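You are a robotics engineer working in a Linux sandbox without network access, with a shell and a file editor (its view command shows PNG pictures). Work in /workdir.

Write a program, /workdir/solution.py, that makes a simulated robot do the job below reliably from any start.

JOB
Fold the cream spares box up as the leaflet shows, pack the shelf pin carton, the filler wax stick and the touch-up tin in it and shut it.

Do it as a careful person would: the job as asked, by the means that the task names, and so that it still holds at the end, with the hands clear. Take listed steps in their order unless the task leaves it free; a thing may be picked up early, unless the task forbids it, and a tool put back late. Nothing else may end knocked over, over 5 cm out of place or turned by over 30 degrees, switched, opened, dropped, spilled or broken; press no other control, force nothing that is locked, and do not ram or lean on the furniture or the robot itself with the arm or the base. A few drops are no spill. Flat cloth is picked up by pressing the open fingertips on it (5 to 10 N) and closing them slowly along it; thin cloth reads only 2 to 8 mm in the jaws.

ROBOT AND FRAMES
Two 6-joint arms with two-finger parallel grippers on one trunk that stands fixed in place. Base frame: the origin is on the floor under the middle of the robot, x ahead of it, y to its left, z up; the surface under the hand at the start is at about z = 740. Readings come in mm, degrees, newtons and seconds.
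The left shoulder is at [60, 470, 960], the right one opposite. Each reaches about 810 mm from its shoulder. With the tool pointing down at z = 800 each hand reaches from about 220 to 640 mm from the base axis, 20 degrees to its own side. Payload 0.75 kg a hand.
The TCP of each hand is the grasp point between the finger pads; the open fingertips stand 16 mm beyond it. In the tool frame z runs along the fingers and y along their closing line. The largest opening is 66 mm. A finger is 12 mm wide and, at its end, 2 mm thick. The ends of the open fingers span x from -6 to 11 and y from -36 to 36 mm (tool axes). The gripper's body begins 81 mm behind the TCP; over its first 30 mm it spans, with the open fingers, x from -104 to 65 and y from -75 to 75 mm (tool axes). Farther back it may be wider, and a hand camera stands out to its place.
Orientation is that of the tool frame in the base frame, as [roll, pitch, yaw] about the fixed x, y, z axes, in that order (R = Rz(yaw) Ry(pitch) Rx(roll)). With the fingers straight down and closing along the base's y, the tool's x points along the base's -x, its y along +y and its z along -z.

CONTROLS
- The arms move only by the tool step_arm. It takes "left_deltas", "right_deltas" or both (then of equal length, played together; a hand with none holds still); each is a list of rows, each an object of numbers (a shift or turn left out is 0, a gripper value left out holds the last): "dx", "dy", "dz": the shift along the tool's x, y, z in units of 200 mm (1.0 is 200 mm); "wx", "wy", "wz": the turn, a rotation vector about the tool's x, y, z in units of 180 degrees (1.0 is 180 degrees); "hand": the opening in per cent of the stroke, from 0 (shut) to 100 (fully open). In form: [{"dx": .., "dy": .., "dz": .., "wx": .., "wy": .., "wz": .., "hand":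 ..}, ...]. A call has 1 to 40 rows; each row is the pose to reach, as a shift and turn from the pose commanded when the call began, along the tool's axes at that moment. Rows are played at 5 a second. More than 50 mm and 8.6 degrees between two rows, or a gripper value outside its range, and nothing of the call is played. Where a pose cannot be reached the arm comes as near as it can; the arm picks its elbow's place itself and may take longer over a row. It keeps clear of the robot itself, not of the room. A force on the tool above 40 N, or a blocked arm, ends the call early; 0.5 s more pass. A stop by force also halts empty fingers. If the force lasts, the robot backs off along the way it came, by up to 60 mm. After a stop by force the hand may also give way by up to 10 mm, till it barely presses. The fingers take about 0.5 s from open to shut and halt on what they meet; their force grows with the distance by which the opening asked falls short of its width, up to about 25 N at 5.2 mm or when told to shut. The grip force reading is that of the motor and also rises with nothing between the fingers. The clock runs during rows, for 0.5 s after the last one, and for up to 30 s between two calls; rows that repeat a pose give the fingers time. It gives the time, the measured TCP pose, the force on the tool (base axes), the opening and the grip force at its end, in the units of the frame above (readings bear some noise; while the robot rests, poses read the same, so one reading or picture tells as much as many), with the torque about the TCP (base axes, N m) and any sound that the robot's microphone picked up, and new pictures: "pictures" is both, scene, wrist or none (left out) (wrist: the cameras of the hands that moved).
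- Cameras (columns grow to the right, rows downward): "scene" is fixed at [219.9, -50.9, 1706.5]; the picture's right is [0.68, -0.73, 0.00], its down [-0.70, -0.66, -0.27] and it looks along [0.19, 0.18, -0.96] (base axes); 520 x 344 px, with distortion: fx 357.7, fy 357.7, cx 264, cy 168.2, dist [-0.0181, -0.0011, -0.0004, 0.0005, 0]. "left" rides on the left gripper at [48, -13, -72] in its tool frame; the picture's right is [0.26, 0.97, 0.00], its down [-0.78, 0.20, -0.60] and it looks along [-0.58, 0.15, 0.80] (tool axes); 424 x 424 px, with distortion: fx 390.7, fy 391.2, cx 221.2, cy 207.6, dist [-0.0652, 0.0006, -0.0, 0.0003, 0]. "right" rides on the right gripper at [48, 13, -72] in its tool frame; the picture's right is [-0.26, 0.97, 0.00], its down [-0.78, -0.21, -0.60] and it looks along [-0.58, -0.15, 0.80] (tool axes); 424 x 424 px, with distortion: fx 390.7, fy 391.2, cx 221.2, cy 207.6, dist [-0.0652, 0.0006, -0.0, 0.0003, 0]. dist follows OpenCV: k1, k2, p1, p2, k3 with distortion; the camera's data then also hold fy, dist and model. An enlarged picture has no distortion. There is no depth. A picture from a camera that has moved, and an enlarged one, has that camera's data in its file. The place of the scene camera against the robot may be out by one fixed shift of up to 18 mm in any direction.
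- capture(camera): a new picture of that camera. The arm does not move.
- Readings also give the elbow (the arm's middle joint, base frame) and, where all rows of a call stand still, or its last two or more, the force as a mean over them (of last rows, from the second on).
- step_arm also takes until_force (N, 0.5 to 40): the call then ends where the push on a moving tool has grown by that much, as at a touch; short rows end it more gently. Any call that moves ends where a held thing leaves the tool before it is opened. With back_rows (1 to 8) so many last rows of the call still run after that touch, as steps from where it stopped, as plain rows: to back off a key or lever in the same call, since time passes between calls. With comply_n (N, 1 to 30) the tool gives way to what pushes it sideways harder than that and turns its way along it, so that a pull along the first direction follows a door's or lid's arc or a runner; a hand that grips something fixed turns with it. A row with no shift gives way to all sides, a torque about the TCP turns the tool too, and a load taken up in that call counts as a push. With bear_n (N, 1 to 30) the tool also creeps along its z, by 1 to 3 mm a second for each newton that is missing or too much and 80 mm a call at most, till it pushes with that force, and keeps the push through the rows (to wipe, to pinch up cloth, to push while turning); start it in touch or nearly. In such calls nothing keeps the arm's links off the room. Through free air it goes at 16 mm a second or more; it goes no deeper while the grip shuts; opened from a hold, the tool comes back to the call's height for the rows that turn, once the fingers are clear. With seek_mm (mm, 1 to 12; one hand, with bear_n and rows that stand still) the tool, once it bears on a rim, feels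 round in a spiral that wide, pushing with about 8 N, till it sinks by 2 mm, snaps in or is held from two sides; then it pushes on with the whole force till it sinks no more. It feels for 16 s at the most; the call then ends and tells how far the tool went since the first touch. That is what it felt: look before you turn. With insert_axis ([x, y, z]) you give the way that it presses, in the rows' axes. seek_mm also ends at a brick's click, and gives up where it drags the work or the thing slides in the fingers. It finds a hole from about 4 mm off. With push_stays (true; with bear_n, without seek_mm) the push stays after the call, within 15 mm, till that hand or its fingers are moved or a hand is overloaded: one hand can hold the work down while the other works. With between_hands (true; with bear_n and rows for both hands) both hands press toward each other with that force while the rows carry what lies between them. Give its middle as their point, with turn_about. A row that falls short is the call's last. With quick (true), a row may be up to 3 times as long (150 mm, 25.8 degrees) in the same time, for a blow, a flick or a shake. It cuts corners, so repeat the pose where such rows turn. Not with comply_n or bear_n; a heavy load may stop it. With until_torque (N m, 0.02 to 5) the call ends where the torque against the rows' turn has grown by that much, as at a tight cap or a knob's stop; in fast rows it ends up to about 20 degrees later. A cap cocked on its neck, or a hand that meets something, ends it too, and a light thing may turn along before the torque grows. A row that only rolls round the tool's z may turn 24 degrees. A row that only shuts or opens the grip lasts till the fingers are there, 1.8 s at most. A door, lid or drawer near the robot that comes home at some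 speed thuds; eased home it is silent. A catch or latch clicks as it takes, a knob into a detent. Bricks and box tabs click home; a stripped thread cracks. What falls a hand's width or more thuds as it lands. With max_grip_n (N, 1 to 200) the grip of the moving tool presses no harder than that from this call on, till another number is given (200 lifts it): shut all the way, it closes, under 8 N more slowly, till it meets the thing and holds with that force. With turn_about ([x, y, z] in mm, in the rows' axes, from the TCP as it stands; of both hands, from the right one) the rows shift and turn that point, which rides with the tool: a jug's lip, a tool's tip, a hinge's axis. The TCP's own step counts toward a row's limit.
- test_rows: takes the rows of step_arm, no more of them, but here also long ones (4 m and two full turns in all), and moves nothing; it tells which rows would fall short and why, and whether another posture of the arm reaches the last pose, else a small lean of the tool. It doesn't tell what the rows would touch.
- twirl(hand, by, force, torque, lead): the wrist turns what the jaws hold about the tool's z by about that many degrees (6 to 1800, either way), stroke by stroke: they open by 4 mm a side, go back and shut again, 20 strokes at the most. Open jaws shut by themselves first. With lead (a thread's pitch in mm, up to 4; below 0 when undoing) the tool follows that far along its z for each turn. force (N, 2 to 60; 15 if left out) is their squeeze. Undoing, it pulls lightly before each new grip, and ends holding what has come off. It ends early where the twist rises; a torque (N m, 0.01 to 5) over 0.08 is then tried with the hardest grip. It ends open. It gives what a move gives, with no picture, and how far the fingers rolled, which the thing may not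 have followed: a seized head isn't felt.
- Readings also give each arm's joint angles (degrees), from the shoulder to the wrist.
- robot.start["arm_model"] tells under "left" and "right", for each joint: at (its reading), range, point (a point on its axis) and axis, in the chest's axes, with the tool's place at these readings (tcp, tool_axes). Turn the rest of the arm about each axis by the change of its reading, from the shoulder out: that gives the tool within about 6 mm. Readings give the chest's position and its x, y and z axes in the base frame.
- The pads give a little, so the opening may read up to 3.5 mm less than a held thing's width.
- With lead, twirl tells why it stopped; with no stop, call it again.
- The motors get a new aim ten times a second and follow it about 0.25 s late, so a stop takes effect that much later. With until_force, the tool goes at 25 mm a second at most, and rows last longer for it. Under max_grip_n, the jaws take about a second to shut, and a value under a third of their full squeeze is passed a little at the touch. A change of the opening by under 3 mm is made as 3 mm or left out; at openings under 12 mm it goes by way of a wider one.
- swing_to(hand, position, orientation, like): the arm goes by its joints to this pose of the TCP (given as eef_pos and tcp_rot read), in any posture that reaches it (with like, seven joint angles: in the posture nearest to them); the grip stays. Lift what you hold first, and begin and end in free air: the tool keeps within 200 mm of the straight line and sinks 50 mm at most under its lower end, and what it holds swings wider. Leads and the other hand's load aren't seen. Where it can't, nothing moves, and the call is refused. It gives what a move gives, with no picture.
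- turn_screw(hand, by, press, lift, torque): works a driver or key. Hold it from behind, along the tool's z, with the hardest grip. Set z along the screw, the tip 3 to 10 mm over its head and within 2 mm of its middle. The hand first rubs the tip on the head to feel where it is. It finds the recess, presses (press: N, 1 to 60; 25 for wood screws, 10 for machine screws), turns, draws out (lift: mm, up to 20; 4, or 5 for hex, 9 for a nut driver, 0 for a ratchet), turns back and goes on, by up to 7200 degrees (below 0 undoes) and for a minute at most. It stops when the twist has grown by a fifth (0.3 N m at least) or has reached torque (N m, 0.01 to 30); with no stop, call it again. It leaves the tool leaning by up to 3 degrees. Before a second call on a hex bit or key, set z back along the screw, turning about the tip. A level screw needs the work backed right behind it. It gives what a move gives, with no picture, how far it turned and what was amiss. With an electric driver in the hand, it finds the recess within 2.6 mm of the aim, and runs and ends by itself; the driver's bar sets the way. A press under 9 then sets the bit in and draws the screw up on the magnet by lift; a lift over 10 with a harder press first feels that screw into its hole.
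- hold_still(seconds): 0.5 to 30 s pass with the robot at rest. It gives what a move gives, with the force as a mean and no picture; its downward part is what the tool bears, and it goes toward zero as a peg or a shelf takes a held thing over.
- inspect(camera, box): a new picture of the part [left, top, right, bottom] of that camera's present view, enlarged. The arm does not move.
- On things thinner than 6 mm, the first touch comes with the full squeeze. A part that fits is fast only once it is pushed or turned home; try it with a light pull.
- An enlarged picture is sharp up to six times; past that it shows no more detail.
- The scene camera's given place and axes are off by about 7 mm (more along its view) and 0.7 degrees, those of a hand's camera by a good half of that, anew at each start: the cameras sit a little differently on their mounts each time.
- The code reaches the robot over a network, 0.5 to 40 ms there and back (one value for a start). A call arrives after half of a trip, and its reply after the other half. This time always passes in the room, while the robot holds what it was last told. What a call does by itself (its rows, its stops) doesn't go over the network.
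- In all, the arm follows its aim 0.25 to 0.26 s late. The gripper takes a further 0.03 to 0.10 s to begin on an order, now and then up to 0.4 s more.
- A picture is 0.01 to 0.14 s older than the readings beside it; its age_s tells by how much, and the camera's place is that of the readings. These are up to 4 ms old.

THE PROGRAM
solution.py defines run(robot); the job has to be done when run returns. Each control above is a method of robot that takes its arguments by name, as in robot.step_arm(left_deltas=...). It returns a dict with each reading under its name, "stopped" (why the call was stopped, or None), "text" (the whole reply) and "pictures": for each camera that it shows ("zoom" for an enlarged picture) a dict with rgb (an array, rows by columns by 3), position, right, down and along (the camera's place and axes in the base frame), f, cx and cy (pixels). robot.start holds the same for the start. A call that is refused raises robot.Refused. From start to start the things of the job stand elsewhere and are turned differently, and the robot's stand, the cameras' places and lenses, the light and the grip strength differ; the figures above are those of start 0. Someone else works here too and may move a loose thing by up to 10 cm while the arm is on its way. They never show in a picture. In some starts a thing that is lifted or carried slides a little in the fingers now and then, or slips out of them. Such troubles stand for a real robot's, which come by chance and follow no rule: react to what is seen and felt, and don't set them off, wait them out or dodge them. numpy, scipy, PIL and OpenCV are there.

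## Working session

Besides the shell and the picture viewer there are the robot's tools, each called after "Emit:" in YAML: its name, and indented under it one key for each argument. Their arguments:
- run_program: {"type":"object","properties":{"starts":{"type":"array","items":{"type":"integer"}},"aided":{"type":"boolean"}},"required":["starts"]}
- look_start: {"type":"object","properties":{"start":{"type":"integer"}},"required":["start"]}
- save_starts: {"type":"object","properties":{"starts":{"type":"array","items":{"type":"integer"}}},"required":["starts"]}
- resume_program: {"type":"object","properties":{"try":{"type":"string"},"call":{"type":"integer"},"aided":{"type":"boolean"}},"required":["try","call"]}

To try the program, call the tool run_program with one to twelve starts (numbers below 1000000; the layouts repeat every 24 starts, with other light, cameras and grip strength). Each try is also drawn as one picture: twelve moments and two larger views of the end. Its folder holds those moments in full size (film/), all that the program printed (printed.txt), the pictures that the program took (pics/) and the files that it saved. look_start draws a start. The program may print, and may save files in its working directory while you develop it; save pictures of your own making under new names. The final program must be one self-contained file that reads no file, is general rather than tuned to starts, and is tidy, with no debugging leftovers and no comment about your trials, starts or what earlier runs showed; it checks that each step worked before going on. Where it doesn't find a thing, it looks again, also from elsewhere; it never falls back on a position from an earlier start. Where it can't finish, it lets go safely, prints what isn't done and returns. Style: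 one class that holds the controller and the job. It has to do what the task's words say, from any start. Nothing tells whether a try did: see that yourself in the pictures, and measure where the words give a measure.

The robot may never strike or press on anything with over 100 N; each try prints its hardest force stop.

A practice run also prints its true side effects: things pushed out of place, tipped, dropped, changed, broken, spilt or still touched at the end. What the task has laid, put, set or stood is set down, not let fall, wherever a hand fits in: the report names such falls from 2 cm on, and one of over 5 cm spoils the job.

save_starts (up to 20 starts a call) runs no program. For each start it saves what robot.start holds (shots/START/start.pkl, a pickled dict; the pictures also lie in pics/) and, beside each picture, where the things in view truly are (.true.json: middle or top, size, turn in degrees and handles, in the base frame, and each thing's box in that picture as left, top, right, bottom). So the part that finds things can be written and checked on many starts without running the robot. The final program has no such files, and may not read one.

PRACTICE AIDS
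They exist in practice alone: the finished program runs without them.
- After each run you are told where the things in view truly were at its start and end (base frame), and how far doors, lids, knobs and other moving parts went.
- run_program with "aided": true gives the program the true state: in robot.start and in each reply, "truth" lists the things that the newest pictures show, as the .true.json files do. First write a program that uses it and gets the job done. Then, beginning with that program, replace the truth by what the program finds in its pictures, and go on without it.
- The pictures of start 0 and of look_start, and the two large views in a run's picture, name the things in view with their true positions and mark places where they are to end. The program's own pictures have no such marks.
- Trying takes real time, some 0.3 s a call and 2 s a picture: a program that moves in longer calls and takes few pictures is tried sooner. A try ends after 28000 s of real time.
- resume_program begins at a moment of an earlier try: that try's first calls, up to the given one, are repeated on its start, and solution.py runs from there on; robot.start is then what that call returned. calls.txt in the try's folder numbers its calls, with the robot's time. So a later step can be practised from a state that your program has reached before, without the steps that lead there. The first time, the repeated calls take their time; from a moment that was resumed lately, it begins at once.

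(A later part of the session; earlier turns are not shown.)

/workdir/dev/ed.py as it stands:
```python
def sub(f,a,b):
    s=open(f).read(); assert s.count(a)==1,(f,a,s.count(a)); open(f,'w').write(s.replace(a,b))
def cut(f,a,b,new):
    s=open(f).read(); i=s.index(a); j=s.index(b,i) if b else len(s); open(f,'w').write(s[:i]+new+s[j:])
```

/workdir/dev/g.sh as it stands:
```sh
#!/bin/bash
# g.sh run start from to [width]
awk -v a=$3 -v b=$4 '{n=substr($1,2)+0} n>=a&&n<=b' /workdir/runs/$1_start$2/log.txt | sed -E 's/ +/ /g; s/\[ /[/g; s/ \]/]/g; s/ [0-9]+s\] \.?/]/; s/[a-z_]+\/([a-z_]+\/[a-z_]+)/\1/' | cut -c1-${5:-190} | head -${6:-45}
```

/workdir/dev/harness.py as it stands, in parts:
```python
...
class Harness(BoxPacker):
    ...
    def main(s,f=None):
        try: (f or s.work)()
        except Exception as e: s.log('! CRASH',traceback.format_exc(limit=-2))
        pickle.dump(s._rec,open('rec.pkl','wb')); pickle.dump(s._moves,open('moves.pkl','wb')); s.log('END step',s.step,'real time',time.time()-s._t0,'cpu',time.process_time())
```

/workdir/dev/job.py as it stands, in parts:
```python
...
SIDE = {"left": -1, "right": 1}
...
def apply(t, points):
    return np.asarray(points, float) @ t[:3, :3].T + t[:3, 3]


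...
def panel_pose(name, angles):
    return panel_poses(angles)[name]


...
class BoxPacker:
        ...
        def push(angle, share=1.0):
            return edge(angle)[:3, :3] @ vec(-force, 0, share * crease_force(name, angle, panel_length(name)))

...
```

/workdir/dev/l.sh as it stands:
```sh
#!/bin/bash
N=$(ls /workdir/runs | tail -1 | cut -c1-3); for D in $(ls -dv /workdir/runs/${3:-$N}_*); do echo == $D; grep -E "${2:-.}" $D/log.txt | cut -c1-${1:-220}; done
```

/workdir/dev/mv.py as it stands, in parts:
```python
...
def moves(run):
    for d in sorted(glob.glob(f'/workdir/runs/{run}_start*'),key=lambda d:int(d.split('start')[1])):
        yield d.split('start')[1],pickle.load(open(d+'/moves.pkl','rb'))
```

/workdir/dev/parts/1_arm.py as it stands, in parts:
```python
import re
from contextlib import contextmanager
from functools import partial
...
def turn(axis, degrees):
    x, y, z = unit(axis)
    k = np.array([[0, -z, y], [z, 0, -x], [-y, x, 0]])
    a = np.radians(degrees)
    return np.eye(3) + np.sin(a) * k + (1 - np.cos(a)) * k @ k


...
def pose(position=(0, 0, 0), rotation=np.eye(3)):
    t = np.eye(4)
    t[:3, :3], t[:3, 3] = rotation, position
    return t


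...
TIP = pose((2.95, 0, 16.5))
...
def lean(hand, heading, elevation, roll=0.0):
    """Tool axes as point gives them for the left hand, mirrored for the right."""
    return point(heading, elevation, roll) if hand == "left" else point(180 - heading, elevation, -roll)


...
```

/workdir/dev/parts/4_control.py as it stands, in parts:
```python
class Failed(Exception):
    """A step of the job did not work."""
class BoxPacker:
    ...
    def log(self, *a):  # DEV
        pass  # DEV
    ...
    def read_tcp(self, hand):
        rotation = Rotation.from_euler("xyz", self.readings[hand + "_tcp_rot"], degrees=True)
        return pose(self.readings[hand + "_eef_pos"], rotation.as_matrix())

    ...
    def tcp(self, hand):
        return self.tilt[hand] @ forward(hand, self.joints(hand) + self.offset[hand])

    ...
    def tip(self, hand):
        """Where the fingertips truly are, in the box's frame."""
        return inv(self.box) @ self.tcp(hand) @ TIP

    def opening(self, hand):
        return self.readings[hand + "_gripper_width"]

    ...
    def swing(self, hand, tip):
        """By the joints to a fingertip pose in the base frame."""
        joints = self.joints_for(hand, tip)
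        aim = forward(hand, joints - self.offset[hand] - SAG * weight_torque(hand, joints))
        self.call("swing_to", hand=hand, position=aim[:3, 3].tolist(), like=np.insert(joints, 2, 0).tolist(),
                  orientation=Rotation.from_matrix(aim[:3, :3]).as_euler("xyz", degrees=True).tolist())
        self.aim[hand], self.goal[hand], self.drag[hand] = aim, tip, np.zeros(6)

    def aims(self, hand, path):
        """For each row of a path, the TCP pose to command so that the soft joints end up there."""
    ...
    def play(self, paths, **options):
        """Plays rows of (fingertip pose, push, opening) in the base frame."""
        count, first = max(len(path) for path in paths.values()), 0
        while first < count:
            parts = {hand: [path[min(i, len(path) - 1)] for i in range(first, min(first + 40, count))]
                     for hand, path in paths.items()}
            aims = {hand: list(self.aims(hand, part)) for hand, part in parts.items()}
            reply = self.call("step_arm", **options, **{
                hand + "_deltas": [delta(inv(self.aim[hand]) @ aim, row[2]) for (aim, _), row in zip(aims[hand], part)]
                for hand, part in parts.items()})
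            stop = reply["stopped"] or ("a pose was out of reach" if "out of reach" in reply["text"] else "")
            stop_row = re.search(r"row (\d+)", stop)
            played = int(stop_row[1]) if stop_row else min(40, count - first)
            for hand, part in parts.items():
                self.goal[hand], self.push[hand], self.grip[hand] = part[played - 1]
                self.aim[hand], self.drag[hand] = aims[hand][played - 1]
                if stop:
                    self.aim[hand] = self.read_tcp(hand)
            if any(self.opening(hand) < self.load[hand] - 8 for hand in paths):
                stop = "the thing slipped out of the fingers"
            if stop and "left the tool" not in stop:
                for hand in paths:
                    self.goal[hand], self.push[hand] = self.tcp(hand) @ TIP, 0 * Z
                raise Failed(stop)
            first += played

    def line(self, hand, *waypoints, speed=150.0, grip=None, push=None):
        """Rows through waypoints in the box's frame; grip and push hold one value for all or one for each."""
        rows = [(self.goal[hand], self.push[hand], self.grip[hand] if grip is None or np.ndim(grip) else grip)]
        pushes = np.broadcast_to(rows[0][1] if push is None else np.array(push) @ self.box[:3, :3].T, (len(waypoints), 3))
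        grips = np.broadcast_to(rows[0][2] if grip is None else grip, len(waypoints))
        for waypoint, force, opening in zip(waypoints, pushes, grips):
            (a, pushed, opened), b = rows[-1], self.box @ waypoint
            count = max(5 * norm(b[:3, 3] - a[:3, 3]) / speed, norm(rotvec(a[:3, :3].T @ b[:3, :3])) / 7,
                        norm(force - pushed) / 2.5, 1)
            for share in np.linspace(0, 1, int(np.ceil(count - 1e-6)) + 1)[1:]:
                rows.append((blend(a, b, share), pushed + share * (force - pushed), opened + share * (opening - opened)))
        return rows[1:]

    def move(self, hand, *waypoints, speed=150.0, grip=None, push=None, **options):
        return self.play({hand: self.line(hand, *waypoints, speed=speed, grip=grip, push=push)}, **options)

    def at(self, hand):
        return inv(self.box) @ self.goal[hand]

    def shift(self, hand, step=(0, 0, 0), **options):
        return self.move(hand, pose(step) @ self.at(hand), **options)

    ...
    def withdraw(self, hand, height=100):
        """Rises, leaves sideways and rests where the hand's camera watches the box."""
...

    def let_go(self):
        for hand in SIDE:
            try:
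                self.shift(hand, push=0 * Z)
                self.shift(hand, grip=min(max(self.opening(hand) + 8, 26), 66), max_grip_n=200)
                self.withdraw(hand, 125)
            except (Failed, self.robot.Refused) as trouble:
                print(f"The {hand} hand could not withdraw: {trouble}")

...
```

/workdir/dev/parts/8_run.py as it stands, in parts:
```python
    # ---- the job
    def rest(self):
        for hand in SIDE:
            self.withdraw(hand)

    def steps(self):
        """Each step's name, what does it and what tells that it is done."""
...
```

```bash
cd /workdir/dev && ./g.sh 054 1 594 616 200 40; echo; ./g.sh 054 13 504 524 200 30;
```

```text
[594]V roll_side/locate mis=0.005 [0.5 -0.7 -0.1] LO=52/51 LI=16/14
[595] fold_side/roll_side l [-159. -9.4 82.7] e [-2.1 -0.4 -1.1] F [-3 -3 1] w 62.2 LO=69 LI=15
[596] fold_side/roll_side l [-82.8 -7.1 29.] e [-2.8 1.9 -1.2] F [-4 -2 3] w 29.5 LFE=90 LO=89 LT=94 LI=58 LBE=91
[597] seat_side/pinch_side l [-79.8 -3.4 10.7] e [-2.1 1.6 1.7] F [-6 -5 4] w 33.1 LI=62 LBE=90
[598]! STOPPED seat_side/pinch_side stopped in row 5 (left hand): the held thing left the tool; the commanded pose is now the measured one
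[599] seat_side/pinch_side l [-90.1 -4.1 12.2] e [-0.4 0.9 3.2] F [4 2 1] w 8.4 LFE=90 LT=71 LI=109
[600] seat_side/pinch_side l [-90.4 -4.2 11.8] e [-0.7 0.8 2.8] F [4 3 14] w 8.4
[601] seat_side/pinch_side l [-90.6 -3.9 13.] e [-0.9 1.1 4.] F [2 2 -4] w 8.4
[602] seat_side/pinch_side l [-88.6 -3.2 16.6] e [1.1 1.8 7.6] F [2 1 -4] w 24.2 LT=70
[603] press/hover l [-86.3 -2.2 94.6] e [3.4 2.8 9.6] F [1 0 -3] w 24.2
[604] hover/travel l [-84.8 -18. 94.5] e [3.2 4. 9.5] F [6 5 -2] w 24.2
[605] seat_side/press l [-84.3 -18.6 84.4] e [3.7 3.4 9.4] F [1 1 2] w 0.0
[606] seat_side/press l [-88. -21. 66.4] e [0. 1. 1.3] F [2 1 4] w 0.0
[607] seat_side/press l [-88.1 -20.7 66.2] e [-0.1 1.3 1.1] F [-2 0 21] w 0.0
[608] seat_side/unpress l [-83.5 -19.2 85.2] e [4.5 2.8 10.2] F [0 0 -4] w 0.0
[609] pinch_side/hover l [-84.5 -19. 94.6] e [3.5 3. 9.6] F [-1 0 -4] w 0.0
[610] hover/travel l [-71.2 -4.2 94.2] e [3.5 0.8 9.2] F [-6 -5 0] w 0.0
[611] seat_side/pinch_side l [-71.5 -4.4 94.1] e [3.2 0.6 9.1] F [-1 0 -1] w 40.1
[612]! STOPPED seat_side/pinch_side stopped in row 10 (left hand): the force on the tool passed its limit at 43 N (the readings are from after the stop); the commanded pose is now the measured one
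[612] seat_side/pinch_side l [-66.3 4.1 67.1] e [0. -0. -0.] F [0 -1 3] w 35.0 LFE=91 LBE=91 BOXMOVE [4.7 5.] -0.31 tilt 0
[612]! FAIL Failed('stopped in row 10 (left hand): the force on the tool passed its limit at 43 N (the readings are from after the stop); the commanded pose is now the measured one') ['fold_side:1389'
[613] let_go l [-66.4 4.4 67.3] e [-0.1 0.2 0.2] F [1 0 2] w 35.0
[614] let_go l [-65.5 5.5 68.] e [0.8 1.3 1.] F [3 2 -1] w 43.0 LFE=90 LBE=90
[615] let_go/withdraw l [-267. 7.5 130.8] e [3. 3.4 5.8] F [3 5 -1] w 43.0

[504] fold_side/roll_side l [-157.8 -10. 82.8] e [-0.9 -1. -1.] F [-4 -3 2] w 61.8 LI=16 LO=70
[505] fold_side/roll_side l [-82.2 -8. 29.4] e [-2.2 1. -0.8] F [-5 -3 3] w 29.4 LI=63 LBE=93 LT=90 LO=90 LFE=92
[506] seat_side/pinch_side l [-78.6 -5.3 10.6] e [-0.9 -0.3 1.6] F [-6 -5 5] w 32.7 LI=66 LBE=92 LFE=91
[507]! STOPPED seat_side/pinch_side stopped in row 5 (left hand): the held thing left the tool; the commanded pose is now the measured one
[508] seat_side/pinch_side l [-89. -4.1 10.2] e [0.7 0.9 1.2] F [6 4 1] w 8.4 LI=108 LBE=90 LT=72 LFE=90
[509] seat_side/pinch_side l [-89.2 -4.3 9.9] e [0.5 0.7 0.9] F [6 4 11] w 8.4
[510] seat_side/pinch_side l [-89.9 -4. 13.2] e [-0.2 1. 4.2] F [3 1 -5] w 8.4
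[511] seat_side/pinch_side l [-89.5 -3.6 16.1] e [0.2 1.4 7.1] F [-1 -1 -5] w 24.3 LT=70
[512] press/hover l [-88.1 -0.3 94.6] e [1.6 4.7 9.6] F [0 0 -3] w 24.3
[513] hover/travel l [-84. -18.9 94.9] e [4. 3.1 9.9] F [5 3 -2] w 24.3
[514] seat_side/press l [-84.5 -19.1 85.9] e [3.5 2.9 10.8] F [0 1 2] w 0.0 LI=65 LT=48 LO=52 LFE=88
[515] seat_side/press l [-88.2 -21.8 66.] e [-0.2 0.2 1.] F [1 1 4] w 0.0 LI=68 LT=51 LO=51
[516] seat_side/press l [-88.2 -22. 64.4] e [-0.2 -0. -0.7] F [1 0 18] w 0.0 LI=71 LT=48
[517] seat_side/unpress l [-83.7 -19. 84.7] e [4.3 3. 9.6] F [0 0 -4] w 0.0 LI=65 LFE=89
[518] pinch_side/hover l [-84.7 -19.2 94.8] e [3.3 2.8 9.8] F [0 1 -4] w 0.0
[519] hover/travel l [-72.1 -3. 94.1] e [2.6 2. 9.1] F [-6 -5 0] w 0.0
[520] seat_side/pinch_side l [-71.5 -3.3 94.3] e [3.2 1.7 9.3] F [-4 -4 1] w 40.0
[521]! STOPPED seat_side/pinch_side stopped in row 10 (left hand): the force on the tool passed its limit at 44 N (the readings are from after the stop); the commanded pose is now the measured one
[521] seat_side/pinch_side l [-59.2 4.7 65.3] e [-0. -0. 0.] F [-1 0 6] w 34.8 LI=71 LBE=132 LO=60 LFE=134 BOXMOVE [3.8 4.8] -0.92 tilt 0
[521]! FAIL Failed('stopped in row 10 (left hand): the force on the tool passed its limit at 44 N (the readings are from after the stop); the commanded pose is now the measured one') ['fold_side:1389'
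[522] let_go l [-59.3 4.8 65.5] e [-0.1 0.1 0.2] F [0 -1 2] w 34.8
[523] let_go l [-58.6 4.6 65.9] e [0.6 -0.1 0.6] F [1 0 2] w 42.9 LBE=120 LO=57 LFE=120
[524] let_go/withdraw l [-267.5 7.2 132.] e [2.5 2.5 7.] F [4 4 -1] w 42.9 LBE=103 FW=87
```

```bash
cd /workdir/dev && for s in 0 2 8 12 19 22; do echo == $s; grep -E 'seat_side|pinch_side' ../runs/054_start$s/log.txt | sed -E 's/ +/ /g; s/\[ /[/g; s/ \]/]/g; s/ [0-9]+s\] \.?/]/; s/fold_side\///; s/seat_side\///' | grep -vE 'hover|unpress' | cut -c1-150 | head -22; done
```

```text
== 0
[549] pinch_side l [-78.7 -2.2 11.1] e [-1. 2.8 2.1] F [-6 -4 6] w 34.6 LI=62 LBE=92
[550] pinch_side l [-89.9 -1.7 11.7] e [-0.2 3.3 2.7] F [3 2 8] w 8.4 LFE=90 LI=108 LT=72 LBE=90 BOXMOVE [1.9 0.7] 0.0 tilt 0
[551] pinch_side l [-89.8 -1.7 11.5] e [-0.1 3.3 2.5] F [4 4 19] w 8.4
[552] pinch_side l [-90.1 -1.9 11.8] e [-0.4 3.1 2.8] F [5 4 -2] w 8.4
[553] pinch_side l [-89.9 -2.3 11.8] e [-0.2 2.7 2.8] F [5 3 -3] w 24.3 LI=106
[556] press l [-88.1 -21.4 76.1] e [-0.1 0.6 1.1] F [0 1 2] w 0.0
[557]! text: press ['heard: click, click']
[557] press l [-87.8 -21.4 64.7] e [0.2 0.6 -0.3] F [-1 1 12] w 0.0 LI=99 LT=81
[558] press l [-87.5 -21.5 63.7] e [0.5 0.5 -1.3] F [-1 0 25] w 0.0 LI=93 LT=88
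[610] pinch_side r [78.5 -3.8 9.6] e [0.8 1.2 0.6] F [8 -5 5] w 33.6 RI=58
[611]! STOPPED pinch_side stopped in row 7 (right hand): the held thing left the tool; the commanded pose is now the measured one
[612] pinch_side r [91.5 -4.2 9.8] e [1.8 0.8 0.8] F [-5 2 2] w 8.6 RT=80 RFE=90 RI=100 RBE=90
[613]! text: pinch_side ['heard: click, click']
[613] pinch_side r [91.6 -4.2 9.8] e [1.9 0.8 0.8] F [-3 2 11] w 8.6
[614] pinch_side r [92.2 -4.4 11.2] e [2.5 0.6 2.2] F [1 0 -2] w 8.6
[615] pinch_side r [90.2 -2. 16.2] e [0.5 3. 7.2] F [0 0 -3] w 24.5 RI=99
== 2
[625] pinch_side l [-79.4 -3.3 10.7] e [-1.7 1.7 1.7] F [-6 -5 6] w 32.9 LI=61 LFE=93
[626] pinch_side l [-90.7 -2.1 10.8] e [-1. 2.9 1.8] F [5 3 9] w 8.4 LI=107 LT=73 LFE=90
[627] pinch_side l [-90.6 -2.2 10.7] e [-0.9 2.8 1.7] F [6 4 16] w 8.4
[628] pinch_side l [-90.9 -2.7 10.9] e [-1.2 2.3 1.9] F [2 1 -3] w 8.4
[629] pinch_side l [-92.5 -2.9 11.] e [-2.8 2.1 2.] F [2 1 -3] w 24.5 LI=105
[632] press l [-87.3 -21.4 74.6] e [0.7 0.6 -0.4] F [0 1 3] w 0.0
[633]! text: press ['heard: click, click']
[633] press l [-87.5 -21.6 64.5] e [0.5 0.4 -0.5] F [-1 1 12] w 0.0 LI=98 LT=81
[634] press l [-87.2 -21.5 63.9] e [0.8 0.5 -1.1] F [0 1 25] w 0.0 LI=92 LT=87
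[686] pinch_side r [78.1 -4.7 10.6] e [0.4 0.3 1.6] F [7 -4 6] w 34.1 RI=57
[687] pinch_side r [90.4 -4.3 11.9] e [0.7 0.7 2.9] F [-3 2 12] w 8.4 RT=72 RI=109
[688] pinch_side r [90.6 -4.2 11.9] e [0.9 0.8 2.9] F [-2 1 20] w 8.4
[689] pinch_side r [90.2 -4.6 11.5] e [0.5 0.4 2.5] F [-1 1 -4] w 8.4
[690] pinch_side r [90.4 -4.9 11.4] e [0.7 0.1 2.4] F [-1 -1 -2] w 24.2 RT=74 RI=105
[693] press r [88.4 -22. 76.] e [0.4 -0. 1.] F [-1 1 3] w 0.0
[694]! text: press ['heard: click, click']
[694] press r [88.1 -21.9 64.7] e [0.1 0.1 -0.3] F [0 1 11] w 0.0 RT=81 RI=99 BW=89
[695] press r [88.1 -21.7 64.3] e [0.1 0.3 -0.8] F [2 -1 26] w 0.0 RT=87 RI=93
== 8
[600] pinch_side l [-79.3 -3.9 10.6] e [-1.6 1.1 1.6] F [-6 -4 4] w 32.6 LI=62
[601]! STOPPED pinch_side stopped in row 5 (left hand): the held thing left the tool; the commanded pose is now the measured one
[602] pinch_side l [-89.8 -5.2 11.9] e [-0.1 -0.2 2.9] F [1 0 1] w 8.4 LI=109 LT=71 LFE=90
[603] pinch_side l [-89.8 -5.6 10.7] e [-0.1 -0.6 1.7] F [5 3 12] w 8.4
[604] pinch_side l [-90.1 -4.6 12.2] e [-0.4 0.4 3.2] F [0 -1 -6] w 8.4
[605] pinch_side l [-87.2 -2.4 16.3] e [2.5 2.6 7.3] F [3 2 -4] w 24.4 LI=106
[608] press l [-83.8 -18.6 85.2] e [4.2 3.4 10.2] F [0 0 2] w 0.0
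[609] press l [-86.7 -20.7 65.7] e [1.3 1.3 0.6] F [-1 1 4] w 0.0 LI=102 LT=78
[610]! text: press ['heard: click, click']
[610] press l [-86.6 -20.5 64.5] e [1.4 1.5 -0.5] F [2 2 17] w 0.0 LI=93 LT=87
[662] pinch_side r [78.3 -5.8 10.3] e [0.6 -0.8 1.3] F [6 -3 4] w 33.2 RI=58
[663] pinch_side r [90.1 -5.2 9.1] e [0.4 -0.2 0.1] F [-2 1 7] w 8.4 RBE=90 RT=78 RI=103 RFE=90
[664] pinch_side r [90.1 -5.3 9.] e [0.4 -0.3 -0.] F [-3 2 17] w 8.4
[665] pinch_side r [90.3 -5.3 9.] e [0.6 -0.3 -0.] F [-2 1 -2] w 8.4
[666] pinch_side r [92.3 -5.6 8.8] e [2.6 -0.6 -0.2] F [1 0 -3] w 24.4 RI=99
[669] press r [89.1 -21.5 75.5] e [1.1 0.5 0.4] F [-1 1 2] w 0.0
[670]! text: press ['heard: click, click']
[670] press r [87.6 -21.6 64.9] e [-0.4 0.4 -0.1] F [0 1 11] w 0.0 RT=82 BW=89 RI=97
[671] press r [87.8 -21.7 64.1] e [-0.2 0.3 -1.] F [1 0 29] w 0.0 RT=88 RI=91
== 12
[611] pinch_side l [-78.1 -4.2 11.4] e [-0.4 0.8 2.4] F [-6 -4 5] w 33.2 LI=62
[612]! STOPPED pinch_side stopped in row 7 (left hand): the held thing left the tool; the commanded pose is now the measured one
[613] pinch_side l [-88.9 -3.4 12.4] e [0.8 1.6 3.4] F [2 2 5] w 8.4 LI=103 LT=77
[614] pinch_side l [-89. -3.3 12.4] e [0.7 1.7 3.4] F [6 4 12] w 8.4
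[615] pinch_side l [-88.9 -3.5 14.] e [0.8 1.5 5.] F [3 3 -4] w 8.4
[616] pinch_side l [-87.1 -2.2 17.7] e [2.6 2.8 8.7] F [4 2 -4] w 24.5
[619] press l [-83.9 -19.1 85.3] e [4.1 2.9 10.3] F [1 1 3] w 0.0
[620] press l [-87.5 -22. 66.] e [0.5 0. 1.] F [1 0 2] w 0.0
[621]! text: press ['heard: click, click']
[621] press l [-87.7 -22.4 64.1] e [0.3 -0.4 -0.9] F [0 0 19] w 0.0 LI=92 LT=87
[673] pinch_side r [78.9 -4.5 10.2] e [1.2 0.5 1.2] F [6 -4 5] w 33.5 RI=58
[674] pinch_side r [90.3 -4.3 11.1] e [0.6 0.7 2.1] F [-2 1 10] w 8.1 RT=72 RI=108
[675] pinch_side r [90.2 -4.4 11.] e [0.5 0.6 2.] F [-3 1 20] w 8.1
[676] pinch_side r [90.5 -4.2 11.2] e [0.8 0.8 2.2] F [1 -1 -3] w 8.1
[677] pinch_side r [90.5 -3.3 11.4] e [0.8 1.7 2.4] F [-4 2 -3] w 24.2 RT=74 RI=105
[680] press r [87.7 -21.5 75.1] e [-0.3 0.5 0.1] F [0 0 3] w 0.0
[681]! text: press ['heard: click, click']
[681] press r [86.9 -21.6 64.8] e [-1.1 0.4 -0.2] F [0 1 10] w 0.0 RT=80 RI=99 BW=89
[682] press r [86.9 -21.7 63.9] e [-1.1 0.3 -1.1] F [-1 3 24] w 0.0 RT=87 RI=92
== 19
[609] pinch_side l [-79.4 -3.3 8.9] e [-1.7 1.7 -0.1] F [-8 -7 5] w 33.1 LI=60 LFE=90
[610] pinch_side l [-90.3 -1.5 9.9] e [-0.6 3.5 0.9] F [6 5 7] w 8.4 LI=110 LT=70
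[611] pinch_side l [-90.4 -1.5 9.9] e [-0.7 3.5 0.9] F [4 5 16] w 8.4
[612] pinch_side l [-90.5 -2.8 9.8] e [-0.8 2.2 0.8] F [-1 1 -5] w 8.4
[613] pinch_side l [-91.2 -3.5 10.2] e [-1.5 1.5 1.2] F [0 0 -3] w 24.5 LT=70
[616] press l [-87.7 -21. 75.3] e [0.3 1. 0.3] F [0 1 2] w 0.0
[617] press l [-88.2 -21.5 66.1] e [-0.2 0.5 1.] F [-3 -2 15] w 0.0
[618] press l [-88.3 -21.4 66.] e [-0.3 0.6 0.9] F [-3 -1 29] w 0.0
[622] pinch_side l [-75.5 -5. 84.3] e [-0.8 -0. -0.7] F [-3 -2 0] w 40.1
[623]! STOPPED pinch_side stopped in row 8 (left hand): the force on the tool passed its limit at 57 N (the readings are from after the stop); the com
[623] pinch_side l [-74.6 -1.4 63.2] e [0. 0. -0.] F [-4 -2 2] w 37.7 LI=66 LT=57 LO=89 LFE=91 LBE=91 BOXMOVE [1.7 2.3] -0.67 tilt 0
[623]! FAIL Failed('stopped in row 8 (left hand): the force on the tool passed its limit at 57 N (the readings are from after the stop); the commanded
== 22
[633] pinch_side l [-78.9 -3.7 10.9] e [-1.2 1.3 1.9] F [-6 -4 4] w 33.2 LI=62 LBE=90
[634]! STOPPED pinch_side stopped in row 7 (left hand): the held thing left the tool; the commanded pose is now the measured one
[635] pinch_side l [-89.8 -2.4 13.8] e [-0.1 2.6 4.8] F [4 3 3] w 8.5 LI=102 LT=78 LFE=90
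[636] pinch_side l [-90. -2.4 13.9] e [-0.3 2.6 4.9] F [1 0 14] w 8.5
[637] pinch_side l [-89.5 -2.5 14.3] e [0.2 2.5 5.3] F [3 4 -6] w 8.5
[638] pinch_side l [-90.2 -2.9 14.4] e [-0.5 2.1 5.4] F [-2 -3 0] w 24.5
[641] press l [-84.3 -18.5 84.8] e [3.7 3.5 9.8] F [0 1 2] w 0.0
[642] press l [-88.7 -21.3 65.2] e [-0.7 0.7 0.2] F [0 0 2] w 0.0
[643]! text: press ['heard: click, click']
[643] press l [-88.6 -21.1 64.] e [-0.6 0.9 -1.] F [-1 1 18] w 0.0 LI=92 LT=87
[695] pinch_side r [78.6 -3.3 9.8] e [0.9 1.7 0.8] F [5 -3 5] w 33.7 RI=58
[696]! STOPPED pinch_side stopped in row 5 (right hand): the held thing left the tool; the commanded pose is now the measured one
[697] pinch_side r [89.7 -3.2 12.8] e [0. 1.8 3.8] F [-5 4 6] w 8.3 RT=70 RI=110
[698] pinch_side r [89.8 -3.1 12.9] e [0.1 1.9 3.9] F [-2 2 13] w 8.3
[699] pinch_side r [90. -3.1 13.1] e [0.3 1.9 4.1] F [-3 2 -5] w 8.3
[700] pinch_side r [89.1 -3. 15.5] e [-0.6 2. 6.5] F [0 0 -3] w 24.3 RT=69
[703] press r [84.3 -18.4 84.8] e [-3.7 3.6 9.8] F [-2 2 3] w 0.0
[704] press r [87.7 -20.5 66.9] e [-0.3 1.5 1.8] F [-1 2 3] w 0.0
[705] press r [87.7 -20.4 66.6] e [-0.3 1.6 1.5] F [-1 1 22] w 0.0
[709] pinch_side r [71.3 -4. 93.7] e [-3.4 1. 8.7] F [0 1 -1] w 40.0
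[710]! STOPPED pinch_side stopped in row 10 (right hand): the force on the tool passed its limit at 47 N (the readings are from after the stop); the c
[710] pinch_side r [64.1 2.4 67.5] e [0. 0. 0.] F [0 0 0] w 34.7 BOXMOVE [-11.8 3.2] 3.47 tilt 0
```

```bash
cd /workdir/dev && cat > tabs.py <<'E'
from data import *
for d in sorted(sum([glob.glob(f'/workdir/runs/{r}_*') for r in sys.argv[1:]],[])):
    try: M=pickle.load(open(d+'/moves.pkl','rb'))
    except: continue
    for h in SIDE:
        o=[]
        for m in M:
            a=m['a1']
            if ('side' in m['where']) and len(m['paths'][h])>1 and a.get(h+' wall top',0)+a.get(h+' inner wall',0)>165:
                p=apply(panel_pose(h+' inner wall',a),(62.55,0,0)); t=f"{abs(p[0]):.1f}/{p[2]:.1f}"
                if not o or o[-1][1]!=t: o.append((m['where'].split('/')[-1][:3]+str(int(m['paths'][h][-1][2])),t))
        if o: print(d[-11:],h[0],' '.join(a+':'+b for a,b in o[:9]))
E
python3 tabs.py 052 054 | cut -c1-200
```

```text
/052_start1 l rol0:86.9/2.2 rol0:86.9/1.0 rol30:85.6/1.0
/052_start1 r rol0:86.9/2.1 rol30:85.3/2.3 wit30:85.2/2.3 pre0:85.2/2.2 unp0:85.0/2.3 pre0:85.0/2.2 unp0:84.9/2.3 pre0:84.7/2.2 unp0:84.8/2.2
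052_start14 l rol0:86.8/2.2 rol0:86.9/2.0 rol0:86.9/1.9 rol30:85.7/1.7 pre0:85.6/0.9 unp0:85.6/0.6 pry0:85.7/0.6
052_start14 r rol0:86.8/2.2 rol0:86.8/1.0 rol30:85.7/1.0
/052_start2 l rol0:86.9/2.3 rol0:86.9/2.1 rol0:86.9/2.0 rol30:85.3/2.2
052_start20 l rol0:86.9/2.1 rol0:86.9/1.2 rol0:86.8/1.0 rol30:85.7/1.0
052_start20 r rol0:86.8/2.1 rol0:86.9/0.9 rol30:85.6/1.0
/052_start5 l rol0:87.0/2.0 rol0:86.9/2.0 rol30:85.6/1.8 wit30:85.6/1.7 pre0:85.6/0.9 unp0:85.7/0.6
/052_start5 r rol0:86.9/2.0 rol0:87.0/1.9 rol30:85.7/1.8 wit30:85.7/1.7 pre0:86.8/-0.1 unp0:85.6/0.0
/052_start9 l rol0:86.9/2.2 rol0:86.9/1.3 rol0:86.8/1.1 rol30:85.6/1.2 pre0:86.8/0.3 unp0:85.6/0.3
/052_start9 r rol0:87.0/2.2 rol0:86.9/1.8 rol0:87.0/1.7 rol30:85.7/1.7 wit30:85.6/1.7 pre0:86.8/0.1 unp0:85.7/0.3
/054_start0 l pin0:86.8/1.9 pin24:85.7/1.8 hov24:85.6/1.8 pre0:85.7/1.0 pre0:86.9/0.1 unp0:85.6/0.1
/054_start0 r pin0:86.8/1.0 pin0:86.9/1.0 pin24:85.6/1.0
/054_start1 l pin0:86.9/2.0 pin0:87.0/2.0 pin24:85.3/2.3 pre0:85.1/2.3 pre0:84.9/2.3 pre0:84.8/2.2 hov0:84.6/2.3 tra0:84.4/2.3 pin40:84.3/2.3
054_start12 l pin0:86.9/1.4 pin0:86.8/1.4 pin24:85.6/1.5 pre0:85.9/0.2 unp0:85.6/0.2
054_start12 r pin0:87.0/2.0 pin0:87.0/1.9 pin0:86.9/1.9 pin24:85.7/1.7 pre0:85.6/1.6 pre0:85.7/1.0 pre0:85.6/0.2
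054_start13 l pin0:86.9/1.9 pin0:86.9/2.0 pin24:85.4/2.3 hov24:85.3/2.3
054_start19 l pin0:86.9/2.1 pin0:86.9/2.0 pin24:85.2/2.3 pre0:85.0/2.3 pre0:85.0/2.2 pre0:84.8/2.2 hov0:84.6/2.3 tra0:84.4/2.3
/054_start2 l pin0:86.9/1.8 pin24:85.7/1.7 pre0:85.7/1.6 pre0:85.6/0.9 pre0:86.0/0.2 unp0:85.6/0.2
/054_start2 r pin0:86.9/2.0 pin0:86.8/1.9 pin0:86.9/1.9 pin24:85.7/1.7 pre0:85.6/1.6 pre0:85.7/1.0 pre0:86.7/0.1 unp0:85.6/0.3
054_start22 l pin0:87.0/1.2 pin0:86.9/1.2 pin24:85.7/1.2 pre0:85.7/0.2 unp0:85.6/0.2 pry0:85.7/0.2 hov26:85.6/0.2
054_start22 r pin0:86.9/2.1 pin24:85.3/2.3 pre0:85.2/2.3 tra0:85.0/2.3 tra66:84.9/2.3 rol29:84.8/2.3 pin0:87.0/2.0 pin0:86.8/1.9 pin24:85.7/1.8
/054_start8 l pin0:86.9/2.0 pin0:87.0/2.0 pin0:86.9/2.0 pin24:85.6/1.8 hov24:85.7/1.8 pre0:85.7/1.7 pre0:85.7/1.4 pre0:85.7/0.3 unp0:85.6/0.3
/054_start8 r pin0:86.9/1.3 pin0:87.0/1.2 pin0:86.9/1.1 pin24:85.7/1.1 pre0:85.7/0.7 pre0:85.7/0.1 unp0:85.6/0.1
```

```bash
cd /workdir/dev && for s in 1 9 20 5; do echo == $s; grep -E 'roll_side.* w [89]\.|click' ../runs/052_start$s/log.txt | sed -E 's/ +/ /g; s/\[ /[/g; s/ \]/]/g; s/ [0-9]+s\] \.?/]/; s/fold_side\///; s/seat_side\///' | cut -c1-130 | head -8; done; for s in 1 13 19 22 8; do grep -E 'DO lock|DONE 1[34] ' ../runs/054_start$s/log.txt | cut -c1-90 | head -3; done
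```

```text
== 1
[498] roll_side l [-89.4 -2.9 11.8] e [0.3 2.1 2.8] F [5 1 -2] w 8.6 BW=90 LT=70 LI=110 BOXMOVE [1.4 0.8] 0.21 tilt 0
[499]! text: roll_side ['heard: click, click']
[499] roll_side l [-89.8 -2.8 9.8] e [-0.1 2.2 0.8] F [2 2 17] w 8.2 LT=80 LI=100
[500] roll_side l [-89.7 -3.7 9.7] e [-0. 1.3 0.7] F [3 1 -4] w 8.2
[546] roll_side r [89.3 -4.8 11.9] e [-0.4 0.2 2.9] F [-6 3 0] w 8.2 RT=70 RI=110 RBE=90 RFE=90
[547] roll_side r [89.3 -4.6 12.1] e [-0.4 0.4 3.1] F [-5 2 20] w 8.2
[548] roll_side r [89.3 -4.8 12.] e [-0.4 0.2 3.] F [-6 2 -4] w 8.2
[588] roll_side r [89.6 -2.9 7.7] e [-0.1 2.1 -1.3] F [-8 5 -1] w 8.6 RI=111
== 9
[412] roll_side l [-89.3 -3.2 12.] e [0.4 1.8 3.] F [6 4 -2] w 8.6 LBE=90 LI=110 LT=70
[413] roll_side l [-89.8 -3.4 10.7] e [-0.1 1.6 1.7] F [5 3 14] w 9.0 LI=103 LT=78
[414] roll_side l [-89.5 -4.3 10.] e [0.2 0.7 1.] F [3 3 -5] w 8.6 LI=101 LT=79
[429]! text: press ['heard: click, click']
[468] roll_side r [89.4 -4.5 9.7] e [-0.3 0.5 0.7] F [-5 4 -1] w 8.6 RT=69 RI=111
[469] roll_side r [89.3 -4.7 9.2] e [-0.4 0.3 0.2] F [-4 3 15] w 8.6 RT=73 RI=107
[470] roll_side r [89.9 -4.8 9.4] e [0.2 0.2 0.4] F [0 0 -9] w 8.6
[484]! text: press ['heard: click, click']
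== 20
[392] roll_side l [-89. -4.4 11.5] e [0.7 0.6 2.5] F [3 1 -2] w 8.7 LI=109 LT=71
[393] roll_side l [-88.9 -4.6 10.5] e [0.8 0.4 1.5] F [5 2 17] w 8.7 LI=102 LT=79
[394]! text: roll_side ['heard: click, click']
[394] roll_side l [-89. -4.6 10.4] e [0.7 0.4 1.4] F [2 0 -2] w 8.7 LI=100 LT=80
[440] roll_side r [90.3 -4.5 10.7] e [0.6 0.5 1.7] F [-2 0 -2] w 8.7 RT=70 RI=110
[441]! text: roll_side ['heard: click, click']
[441] roll_side r [90.7 -4.3 9.2] e [1. 0.7 0.2] F [-3 2 19] w 8.4 RT=81 RI=100
[442] roll_side r [90.5 -4.9 9.] e [0.8 0.1 0.] F [-2 -1 -6] w 8.4
== 5
[339] roll_side l [-88.4 -3.1 11.4] e [1.3 1.9 2.4] F [4 3 -3] w 8.2 LT=71 LI=109 BOXMOVE [1.5 0.8] 0.36 tilt 0
[340] roll_side l [-88.2 -3.3 11.2] e [1.5 1.7 2.2] F [7 6 17] w 8.2
[341] roll_side l [-88.7 -3.6 11.5] e [1. 1.4 2.5] F [2 1 -3] w 8.2
[356]! text: press ['heard: click, click']
[395] roll_side r [90.3 -3. 12.6] e [0.6 2. 3.6] F [-5 3 0] w 8.3 RT=72 RI=108
[396] roll_side r [90.6 -2.7 12.7] e [0.9 2.3 3.7] F [0 1 21] w 8.2
[397] roll_side r [90.4 -3. 12.4] e [0.7 2. 3.4] F [-3 2 0] w 8.3
[411]! text: press ['heard: click, click']
[553 790s] DONE 13 slide the box into reach x 1 box [354.    0.5] -90.8
[558 792s] DO lock the left side 1
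[627 929s] DO lock the left side 2
[462 661s] DONE 13 slide the box into reach x 1 box [354.    0.5] -90.8
[467 664s] DO lock the left side 1
[536 803s] DO lock the left side 2
[565 763s] DONE 13 slide the box into reach x 1 box [353.5   0. ] -91.2
[570 765s] DO lock the left side 1
[589 883s] DONE 13 slide the box into reach x 1 RBE=88 box [355.   3.] -91.6
[594 885s] DO lock the left side 1
[658 1017s] DONE 14 lock the left side x 1 LI=92 LT=88 LO=90 LFE=90 BW=87 LBE=90 box [360.
[556 810s] DONE 13 slide the box into reach x 1 box [355.    2.5] -90.8
[561 812s] DO lock the left side 1
[625 946s] DONE 14 lock the left side x 1 BW=86 FW=88 LI=92 LT=87 LBE=89 LFE=90 LO=90 box 
```

```bash
cd /workdir/dev && ./g.sh 054 8 671 680 260 16; ./g.sh 054 22 710 722 200 20;  ./g.sh 054 1 680 690 160 12
```

```text
[671] seat_side/press r [87.8 -21.7 64.1] e [-0.2 0.3 -1.] F [1 0 29] w 0.0 RT=88 RI=91
[672] seat_side/unpress r [87.1 -22.5 75.6] e [-0.9 -0.5 0.5] F [0 1 -4] w 0.0
[673]! text: rest/withdraw ['left hand out of reach, approached as far as the arm can: row 10 (row 10: the arm would meet the other arm; short by 10.0 mm and 0.0 degrees)']
[673] rest/withdraw l [-29.7 -5.2 42.8] e [0. 0. 0.] F [2 2 -3] w 0.0 FW=89
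[674]! text: let_go ['left hand out of reach, approached as far as the arm can: row 1 (row 1: the arm would meet the other arm; short by 17.0 mm and 2.0 degrees)']
[674] let_go l [-30. -5.2 43.3] e [0. -0. -0.] F [3 2 -4] w 0.0
[675] let_go r [87.1 -22.5 75.9] e [-0.9 -0.5 0.8] F [0 0 -4] w 0.0
[676] let_go r [87.1 -22.6 75.9] e [-0.9 -0.6 0.8] F [0 0 -3] w 26.0
[677] let_go/withdraw r [268.6 -21.8 124.] e [-1.4 0.2 -1.] F [-4 4 -1] w 26.0
[679] let_go/withdraw r [322.3 22.6 225.1] e [-0.6 -2. -4.8] F [0 1 -1] w 66.0
[710]! STOPPED seat_side/pinch_side stopped in row 10 (right hand): the force on the tool passed its limit at 47 N (the readings are from after the stop); the commanded pose is now the measured one
[710] seat_side/pinch_side r [64.1 2.4 67.5] e [0. 0. 0.] F [0 0 0] w 34.7 BOXMOVE [-11.8 3.2] 3.47 tilt 0
[710]! FAIL Failed('stopped in row 10 (right hand): the force on the tool passed its limit at 47 N (the readings are from after the stop); the commanded pose is now the measured one') ['fold_side:1389
[711] let_go l [-24.3 2.3 19.6] e [7.7 7.9 15.8] F [1 2 -4] w 0.0
[712] let_go l [-24.2 3.3 19.7] e [7.8 8.9 16.] F [0 1 -4] w 26.0
[713]! STOPPED let_go/withdraw stopped in row 6 (left hand): the force on the tool passed its limit at 40 N (the readings are from after the stop) (hand on the other arm); the commanded pose is now th
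[713] let_go/withdraw l [-40.5 -6.2 48.3] e [0. 0. -0.] F [-1 0 -2] w 26.0
[714] let_go r [56.1 3.4 79.9] e [-7.9 0.9 12.5] F [-1 0 1] w 34.7
[715] let_go r [56.1 3.9 80.2] e [-8. 1.5 12.8] F [-1 1 1] w 42.7
[716] let_go/withdraw r [260.9 6.1 138.4] e [-9.1 3.7 13.4] F [-5 3 -1] w 42.7
[718] let_go/withdraw r [319.8 27.1 224.9] e [-0.9 -2.5 -4.5] F [-1 1 -2] w 65.6
[680] let_go l [-73. -0.4 66.2] e [0.5 0.7 1.] F [-2 -2 -3] w 32.6 LFE=107 LT=60 LI=57 LBE=109
[681] let_go l [-72.3 -0.2 66.4] e [1.2 1. 1.2] F [-1 -1 -2] w 40.6 LFE=100 LO=56 LI=58 LBE=103
[682] let_go/withdraw l [-267.2 2.5 130.5] e [2.8 3.6 5.5] F [3 5 -2] w 40.6 LT=53
[684] let_go/withdraw l [-315.5 -44.1 225.3] e [1.5 -2.3 -4.9] F [0 -1 -4] w 65.5
[685] let_go r [91.5 24.5 31.4] e [2.5 4.5 1.7] F [-1 1 0] w 1.9 BOXMOVE [-1.9 0.5] 1.02 tilt 2
[686] let_go r [91.1 24.7 32.2] e [2.1 4.7 2.6] F [1 0 -2] w 25.9 BW=40 BOXMOVE [-0.2 -0.5] -0.09 tilt 15
[687] let_go/withdraw r [267. 25.3 135.6] e [-3. 5.4 10.6] F [-5 2 -2] w 25.9 FW=82 LO=52 BOXMOVE [-2.9 6.2] -4.15 tilt 39
[689] let_go/withdraw r [317.2 42.5 224.9] e [0.1 -2.6 -5.2] F [0 -1 -3] w 65.8 BOXMOVE [0. 0.] -0.0 tilt 39
```

```bash
cd /workdir/dev && ./g.sh 054 8 611 618 160 10; python3 - <<'E'
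from ed import *
f='parts/4_control.py'
cut(f,'''                self.aim[hand], self.drag[hand] = aims[hand][played - 1]
''','''    def line(''','''                self.aim[hand], self.drag[hand] = aims[hand][played - 1]
            slipped = any(self.opening(hand) < self.load[hand] - 8 for hand in paths)
            harmless = "left the tool" in stop and not slipped
            for hand in SIDE if "force" in stop else paths if stop else []:
                self.take_aim(hand, self.goal[hand] if harmless else self.tcp(hand) @ TIP)
            if slipped or stop and not harmless:
                raise Failed("the thing slipped out of the fingers" if slipped else stop)
            first += played

    def take_aim(self, hand, tip):
        """After a stop the commanded pose is unknown; a swing on the spot sets it anew."""
        self.aim[hand], self.goal[hand], self.push[hand] = self.read_tcp(hand), tip, np.zeros(3)
        with suppress(self.robot.Refused):
            self.swing(hand, tip)

''')
sub('parts/1_arm.py','import contextmanager','import contextmanager, suppress')
sub(f,'''    def let_go(self):
        for hand in SIDE:
''','''    def outer_first(self):
        return sorted(SIDE, key=lambda hand: -SIDE[hand] * self.at(hand)[0, 3])

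    def rest(self):
        for hand in self.outer_first():
            self.withdraw(hand)

    def let_go(self):
        for hand in self.outer_first():
''')
sub('parts/8_run.py','''    def rest(self):
        for hand in SIDE:
            self.withdraw(hand)

''','')
E
./build.sh; cat > ../solution.py <<'E'
import sys; sys.path.insert(0,'/workdir/dev')
from harness import *
class H(Harness):
    stop_after=15; tries=1
    def tab(s,hand,t):
        p=apply(panel_pose(hand+' inner wall',s.known),(62.55,0,0)); s.log('TAB',t,f"{abs(p[0]):.2f}/{p[2]:.2f}",'O',s.known[hand+' outer wall'],'lean',np.degrees(s.tip(hand)[0,2])*SIDE[hand],'z',s.tip(hand)[2,3],'F',s.readings[hand+'_force'][2],'w',s.opening(hand),s.readings[hand+'_finger_force'],'clicks',s.clicks)
    def pinch_side(s,hand):
        def st(opening,tilt=0,w=9): return pose((SIDE[hand]*(94.7-max(opening,10)/2),-5,w),turn(X,10)@lean(hand,0,90+tilt,90))
        s.move(hand,st(34,-3),grip=[34],push=0*Z,speed=40)
        grips=np.r_[24,14,0]
        s.move(hand,*[st(g,-3) for g in grips],grip=grips); s.tab(hand,'closed')
        s.shift(hand,push=-14*Z); s.tab(hand,'push')
        for t in (-1.5,0,1.5,3,4.5): s.move(hand,st(0,t)); s.tab(hand,t)
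        s.shift(hand,push=0*Z); s.tab(hand,'unpush')
        s.take_aim(hand,s.goal[hand]); s.tab(hand,'swung')
        s.shift(hand,grip=24); s.tab(hand,'open')
def run(robot):
    H(robot).main()
E
```

```text
[611] seat_side/unpress l [-83. -18.6 84.4] e [5. 3.4 9.4] F [1 0 -4] w 0.0
[612] fold_side r [90.5 21.6 28.2] e [2.2 -0.1 -1.5] F [1 -1 -2] w 1.8
[613] fold_side r [90. 22. 28.7] e [1.7 0.2 -0.9] F [-1 0 -4] w 15.8
[614] rest/withdraw l [-265.4 -18.2 106.3] e [4.6 3.8 6.3] F [4 5 -2] w 0.0 FW=88
[616] rest/withdraw l [-316.9 -3.4 225.7] e [0.9 -1.9 -4.2] F [1 -2 -3] w 65.9
[617] rest/withdraw r [266. 26.6 110.9] e [-4. 4.9 10.9] F [-5 3 -1] w 15.8
```

Emit:
resume_program:
  try: "054_start1"
  call: 553
  aided: true

```text
start 1: the program crashed; ended at 790 s after 0 calls; force stops 0; side effects: none; picture: runs/055_start1/film.png
truly, at the start (base frame, mm): cream spares box middle [375.0, 33.0, 741.0], turned -123.0 degrees; shelf pin carton middle [594.0, 129.0, 749.0], turned 63.0 degrees; cream spares box inside top [379.0, 31.0, 743.0], turned -123.0 degrees; filler wax stick middle [305.0, 233.0, 748.0], turned 97.0 degrees; touch-up tin middle [497.0, -361.0, 750.0], turned 95.0 degrees; cream spares box right outer wall middle [307.0, -71.0, 741.0], turned to -0.0 degrees (shut 90.0, open 0.0); cream spares box right wall top middle [289.0, -99.0, 741.0], turned to 0.0 degrees (shut 90.0, open 0.0); cream spares box right inner wall middle [271.0, -127.0, 741.0], turned to 0.0 degrees (shut 90.0, open 0.0); cream spares box right back ear middle [383.0, -108.0, 741.0], turned to 0.0 degrees (shut 90.0, open 0.0); cream spares box left front ear middle [368.0, 174.0, 741.0], turned to -0.0 degrees (shut 90.0, open 0.0);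 cream spares box front wall middle [305.0, 79.0, 741.0], turned to 0.0 degrees (shut 90.0, open 0.0); cream spares box back wall middle [446.0, -13.0, 741.0], turned to -0.0 degrees (shut 90.0, open 0.0); cream spares box left outer wall middle [443.0, 137.0, 741.0], turned to -0.0 degrees (shut 90.0, open 0.0); cream spares box left wall top middle [462.0, 165.0, 741.0], turned to 0.0 degrees (shut 90.0, open 0.0); cream spares box right lid wing middle [459.0, -146.0, 741.0], turned to 0.0 degrees (shut 90.0, open 0.0); cream spares box left inner wall middle [480.0, 193.0, 741.0], turned to 0.0 degrees (shut 90.0, open 0.0)
truly, at the end (base frame, mm): cream spares box middle [348.0, 2.0, 741.0], turned -91.0 degrees; shelf pin carton middle [405.0, 344.0, 749.0], turned -110.0 degrees; cream spares box inside top [352.0, 2.0, 743.0], turned -91.0 degrees; filler wax stick middle [488.0, 420.0, 748.0], turned -97.0 degrees; touch-up tin middle [497.0, -361.0, 750.0], turned 95.0 degrees; cream spares box left inner wall middle [352.0, 193.0, 742.0], turned to 0.1 degrees (shut 90.0, open 0.0); cream spares box right inner wall middle [344.0, -189.0, 742.0], turned to -0.0 degrees (shut 90.0, open 0.0); cream spares box left wall top middle [352.0, 160.0, 742.0], turned to 0.4 degrees (shut 90.0, open 0.0); cream spares box right wall top middle [345.0, -156.0, 742.0], turned to 0.2 degrees (shut 90.0, open 0.0); cream spares box right lid wing middle [491.0, -105.0, 810.0], turned to 0.0 degrees (shut 90.0, open 0.0); cream spares box left lid wing middle [496.0, 103.0, 810.0], turned to 0.0 degrees (shut 90.0, open 0.0); cream spares box left outer wall middle [351.0, 126.0, 742.0], turned to 0.3 degrees (shut 90.0, open 0.0); cream spares box right back ear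 middle [409.0, -89.0, 778.0], turned to 89.4 degrees (shut 90.0, open 0.0); cream spares box right outer wall middle [346.0, -122.0, 742.0], turned to 0.0 degrees (shut 90.0, open 0.0); cream spares box left back ear middle [413.0, 85.0, 778.0], turned to 102.6 degrees (shut 90.0, open 0.0); cream spares box left front ear middle [318.0, 89.0, 772.0], turned to 99.6 degrees (shut 90.0, open 0.0)
truly, parts that move: cream spares box right outer wall turns from 90 (shut) to 0 (open) degrees: -0 at the start, -0 to -0 on the way, 0 at the end; cream spares box right wall top turns from 90 (shut) to 0 (open) degrees: 0 at the start, 0 to 0.3 on the way, 0.2 at the end; cream spares box right inner wall turns from 90 (shut) to 0 (open) degrees: 0 at the start, 0 to 0 on the way, -0 at the end; cream spares box right back ear turns from 90 (shut) to 0 (open) degrees: 0 at the start, -0.1 to 172 on the way, 89.4 at the end; cream spares box left front ear turns from 90 (shut) to 0 (open) degrees: -0 at the start, -27.7 to 167.5 on the way, 99.6 at the end; cream spares box front wall turns from 90 (shut) to 0 (open) degrees: 0 at the start, 0 to 146.3 on the way, 86.8 at the end; cream spares box back wall turns from 90 (shut) to 0 (open) degrees: -0 at the start, -0 to 74.1 on the way, 37 at the end; cream spares box left outer wall turns from 90 (shut) to 0 (open) degrees: -0 at the start, -0.1 to 0.3 on the way, 0.3 at the end
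Traceback (most recent call last):
  File "solution.py", line 18, in run
    H(robot).main()
    ~^^^^^^^
  File "/workdir/dev/harness.py", line 11, in __init__
    super().__init__(robot); s.note(robot.start); s.resumed=None
    ~~~~~~~~~~~~~~~~^^^^^^^
  File "/workdir/dev/job.py", line 631, in __init__
    self.mount = {hand: inv(self.aim[hand]) @ camera_pose(robot.start["pictures"][hand]) for hand in SIDE}
                                                          ~~~~~~~~~~~~~~~~~~~~~~~^^^^^^
KeyError: 'left'
```

```bash
cd /workdir/dev; ./l.sh 150 'TAB|\] !|DONE|resumed' | head -40
```

```text
== /workdir/runs/055_start1
```

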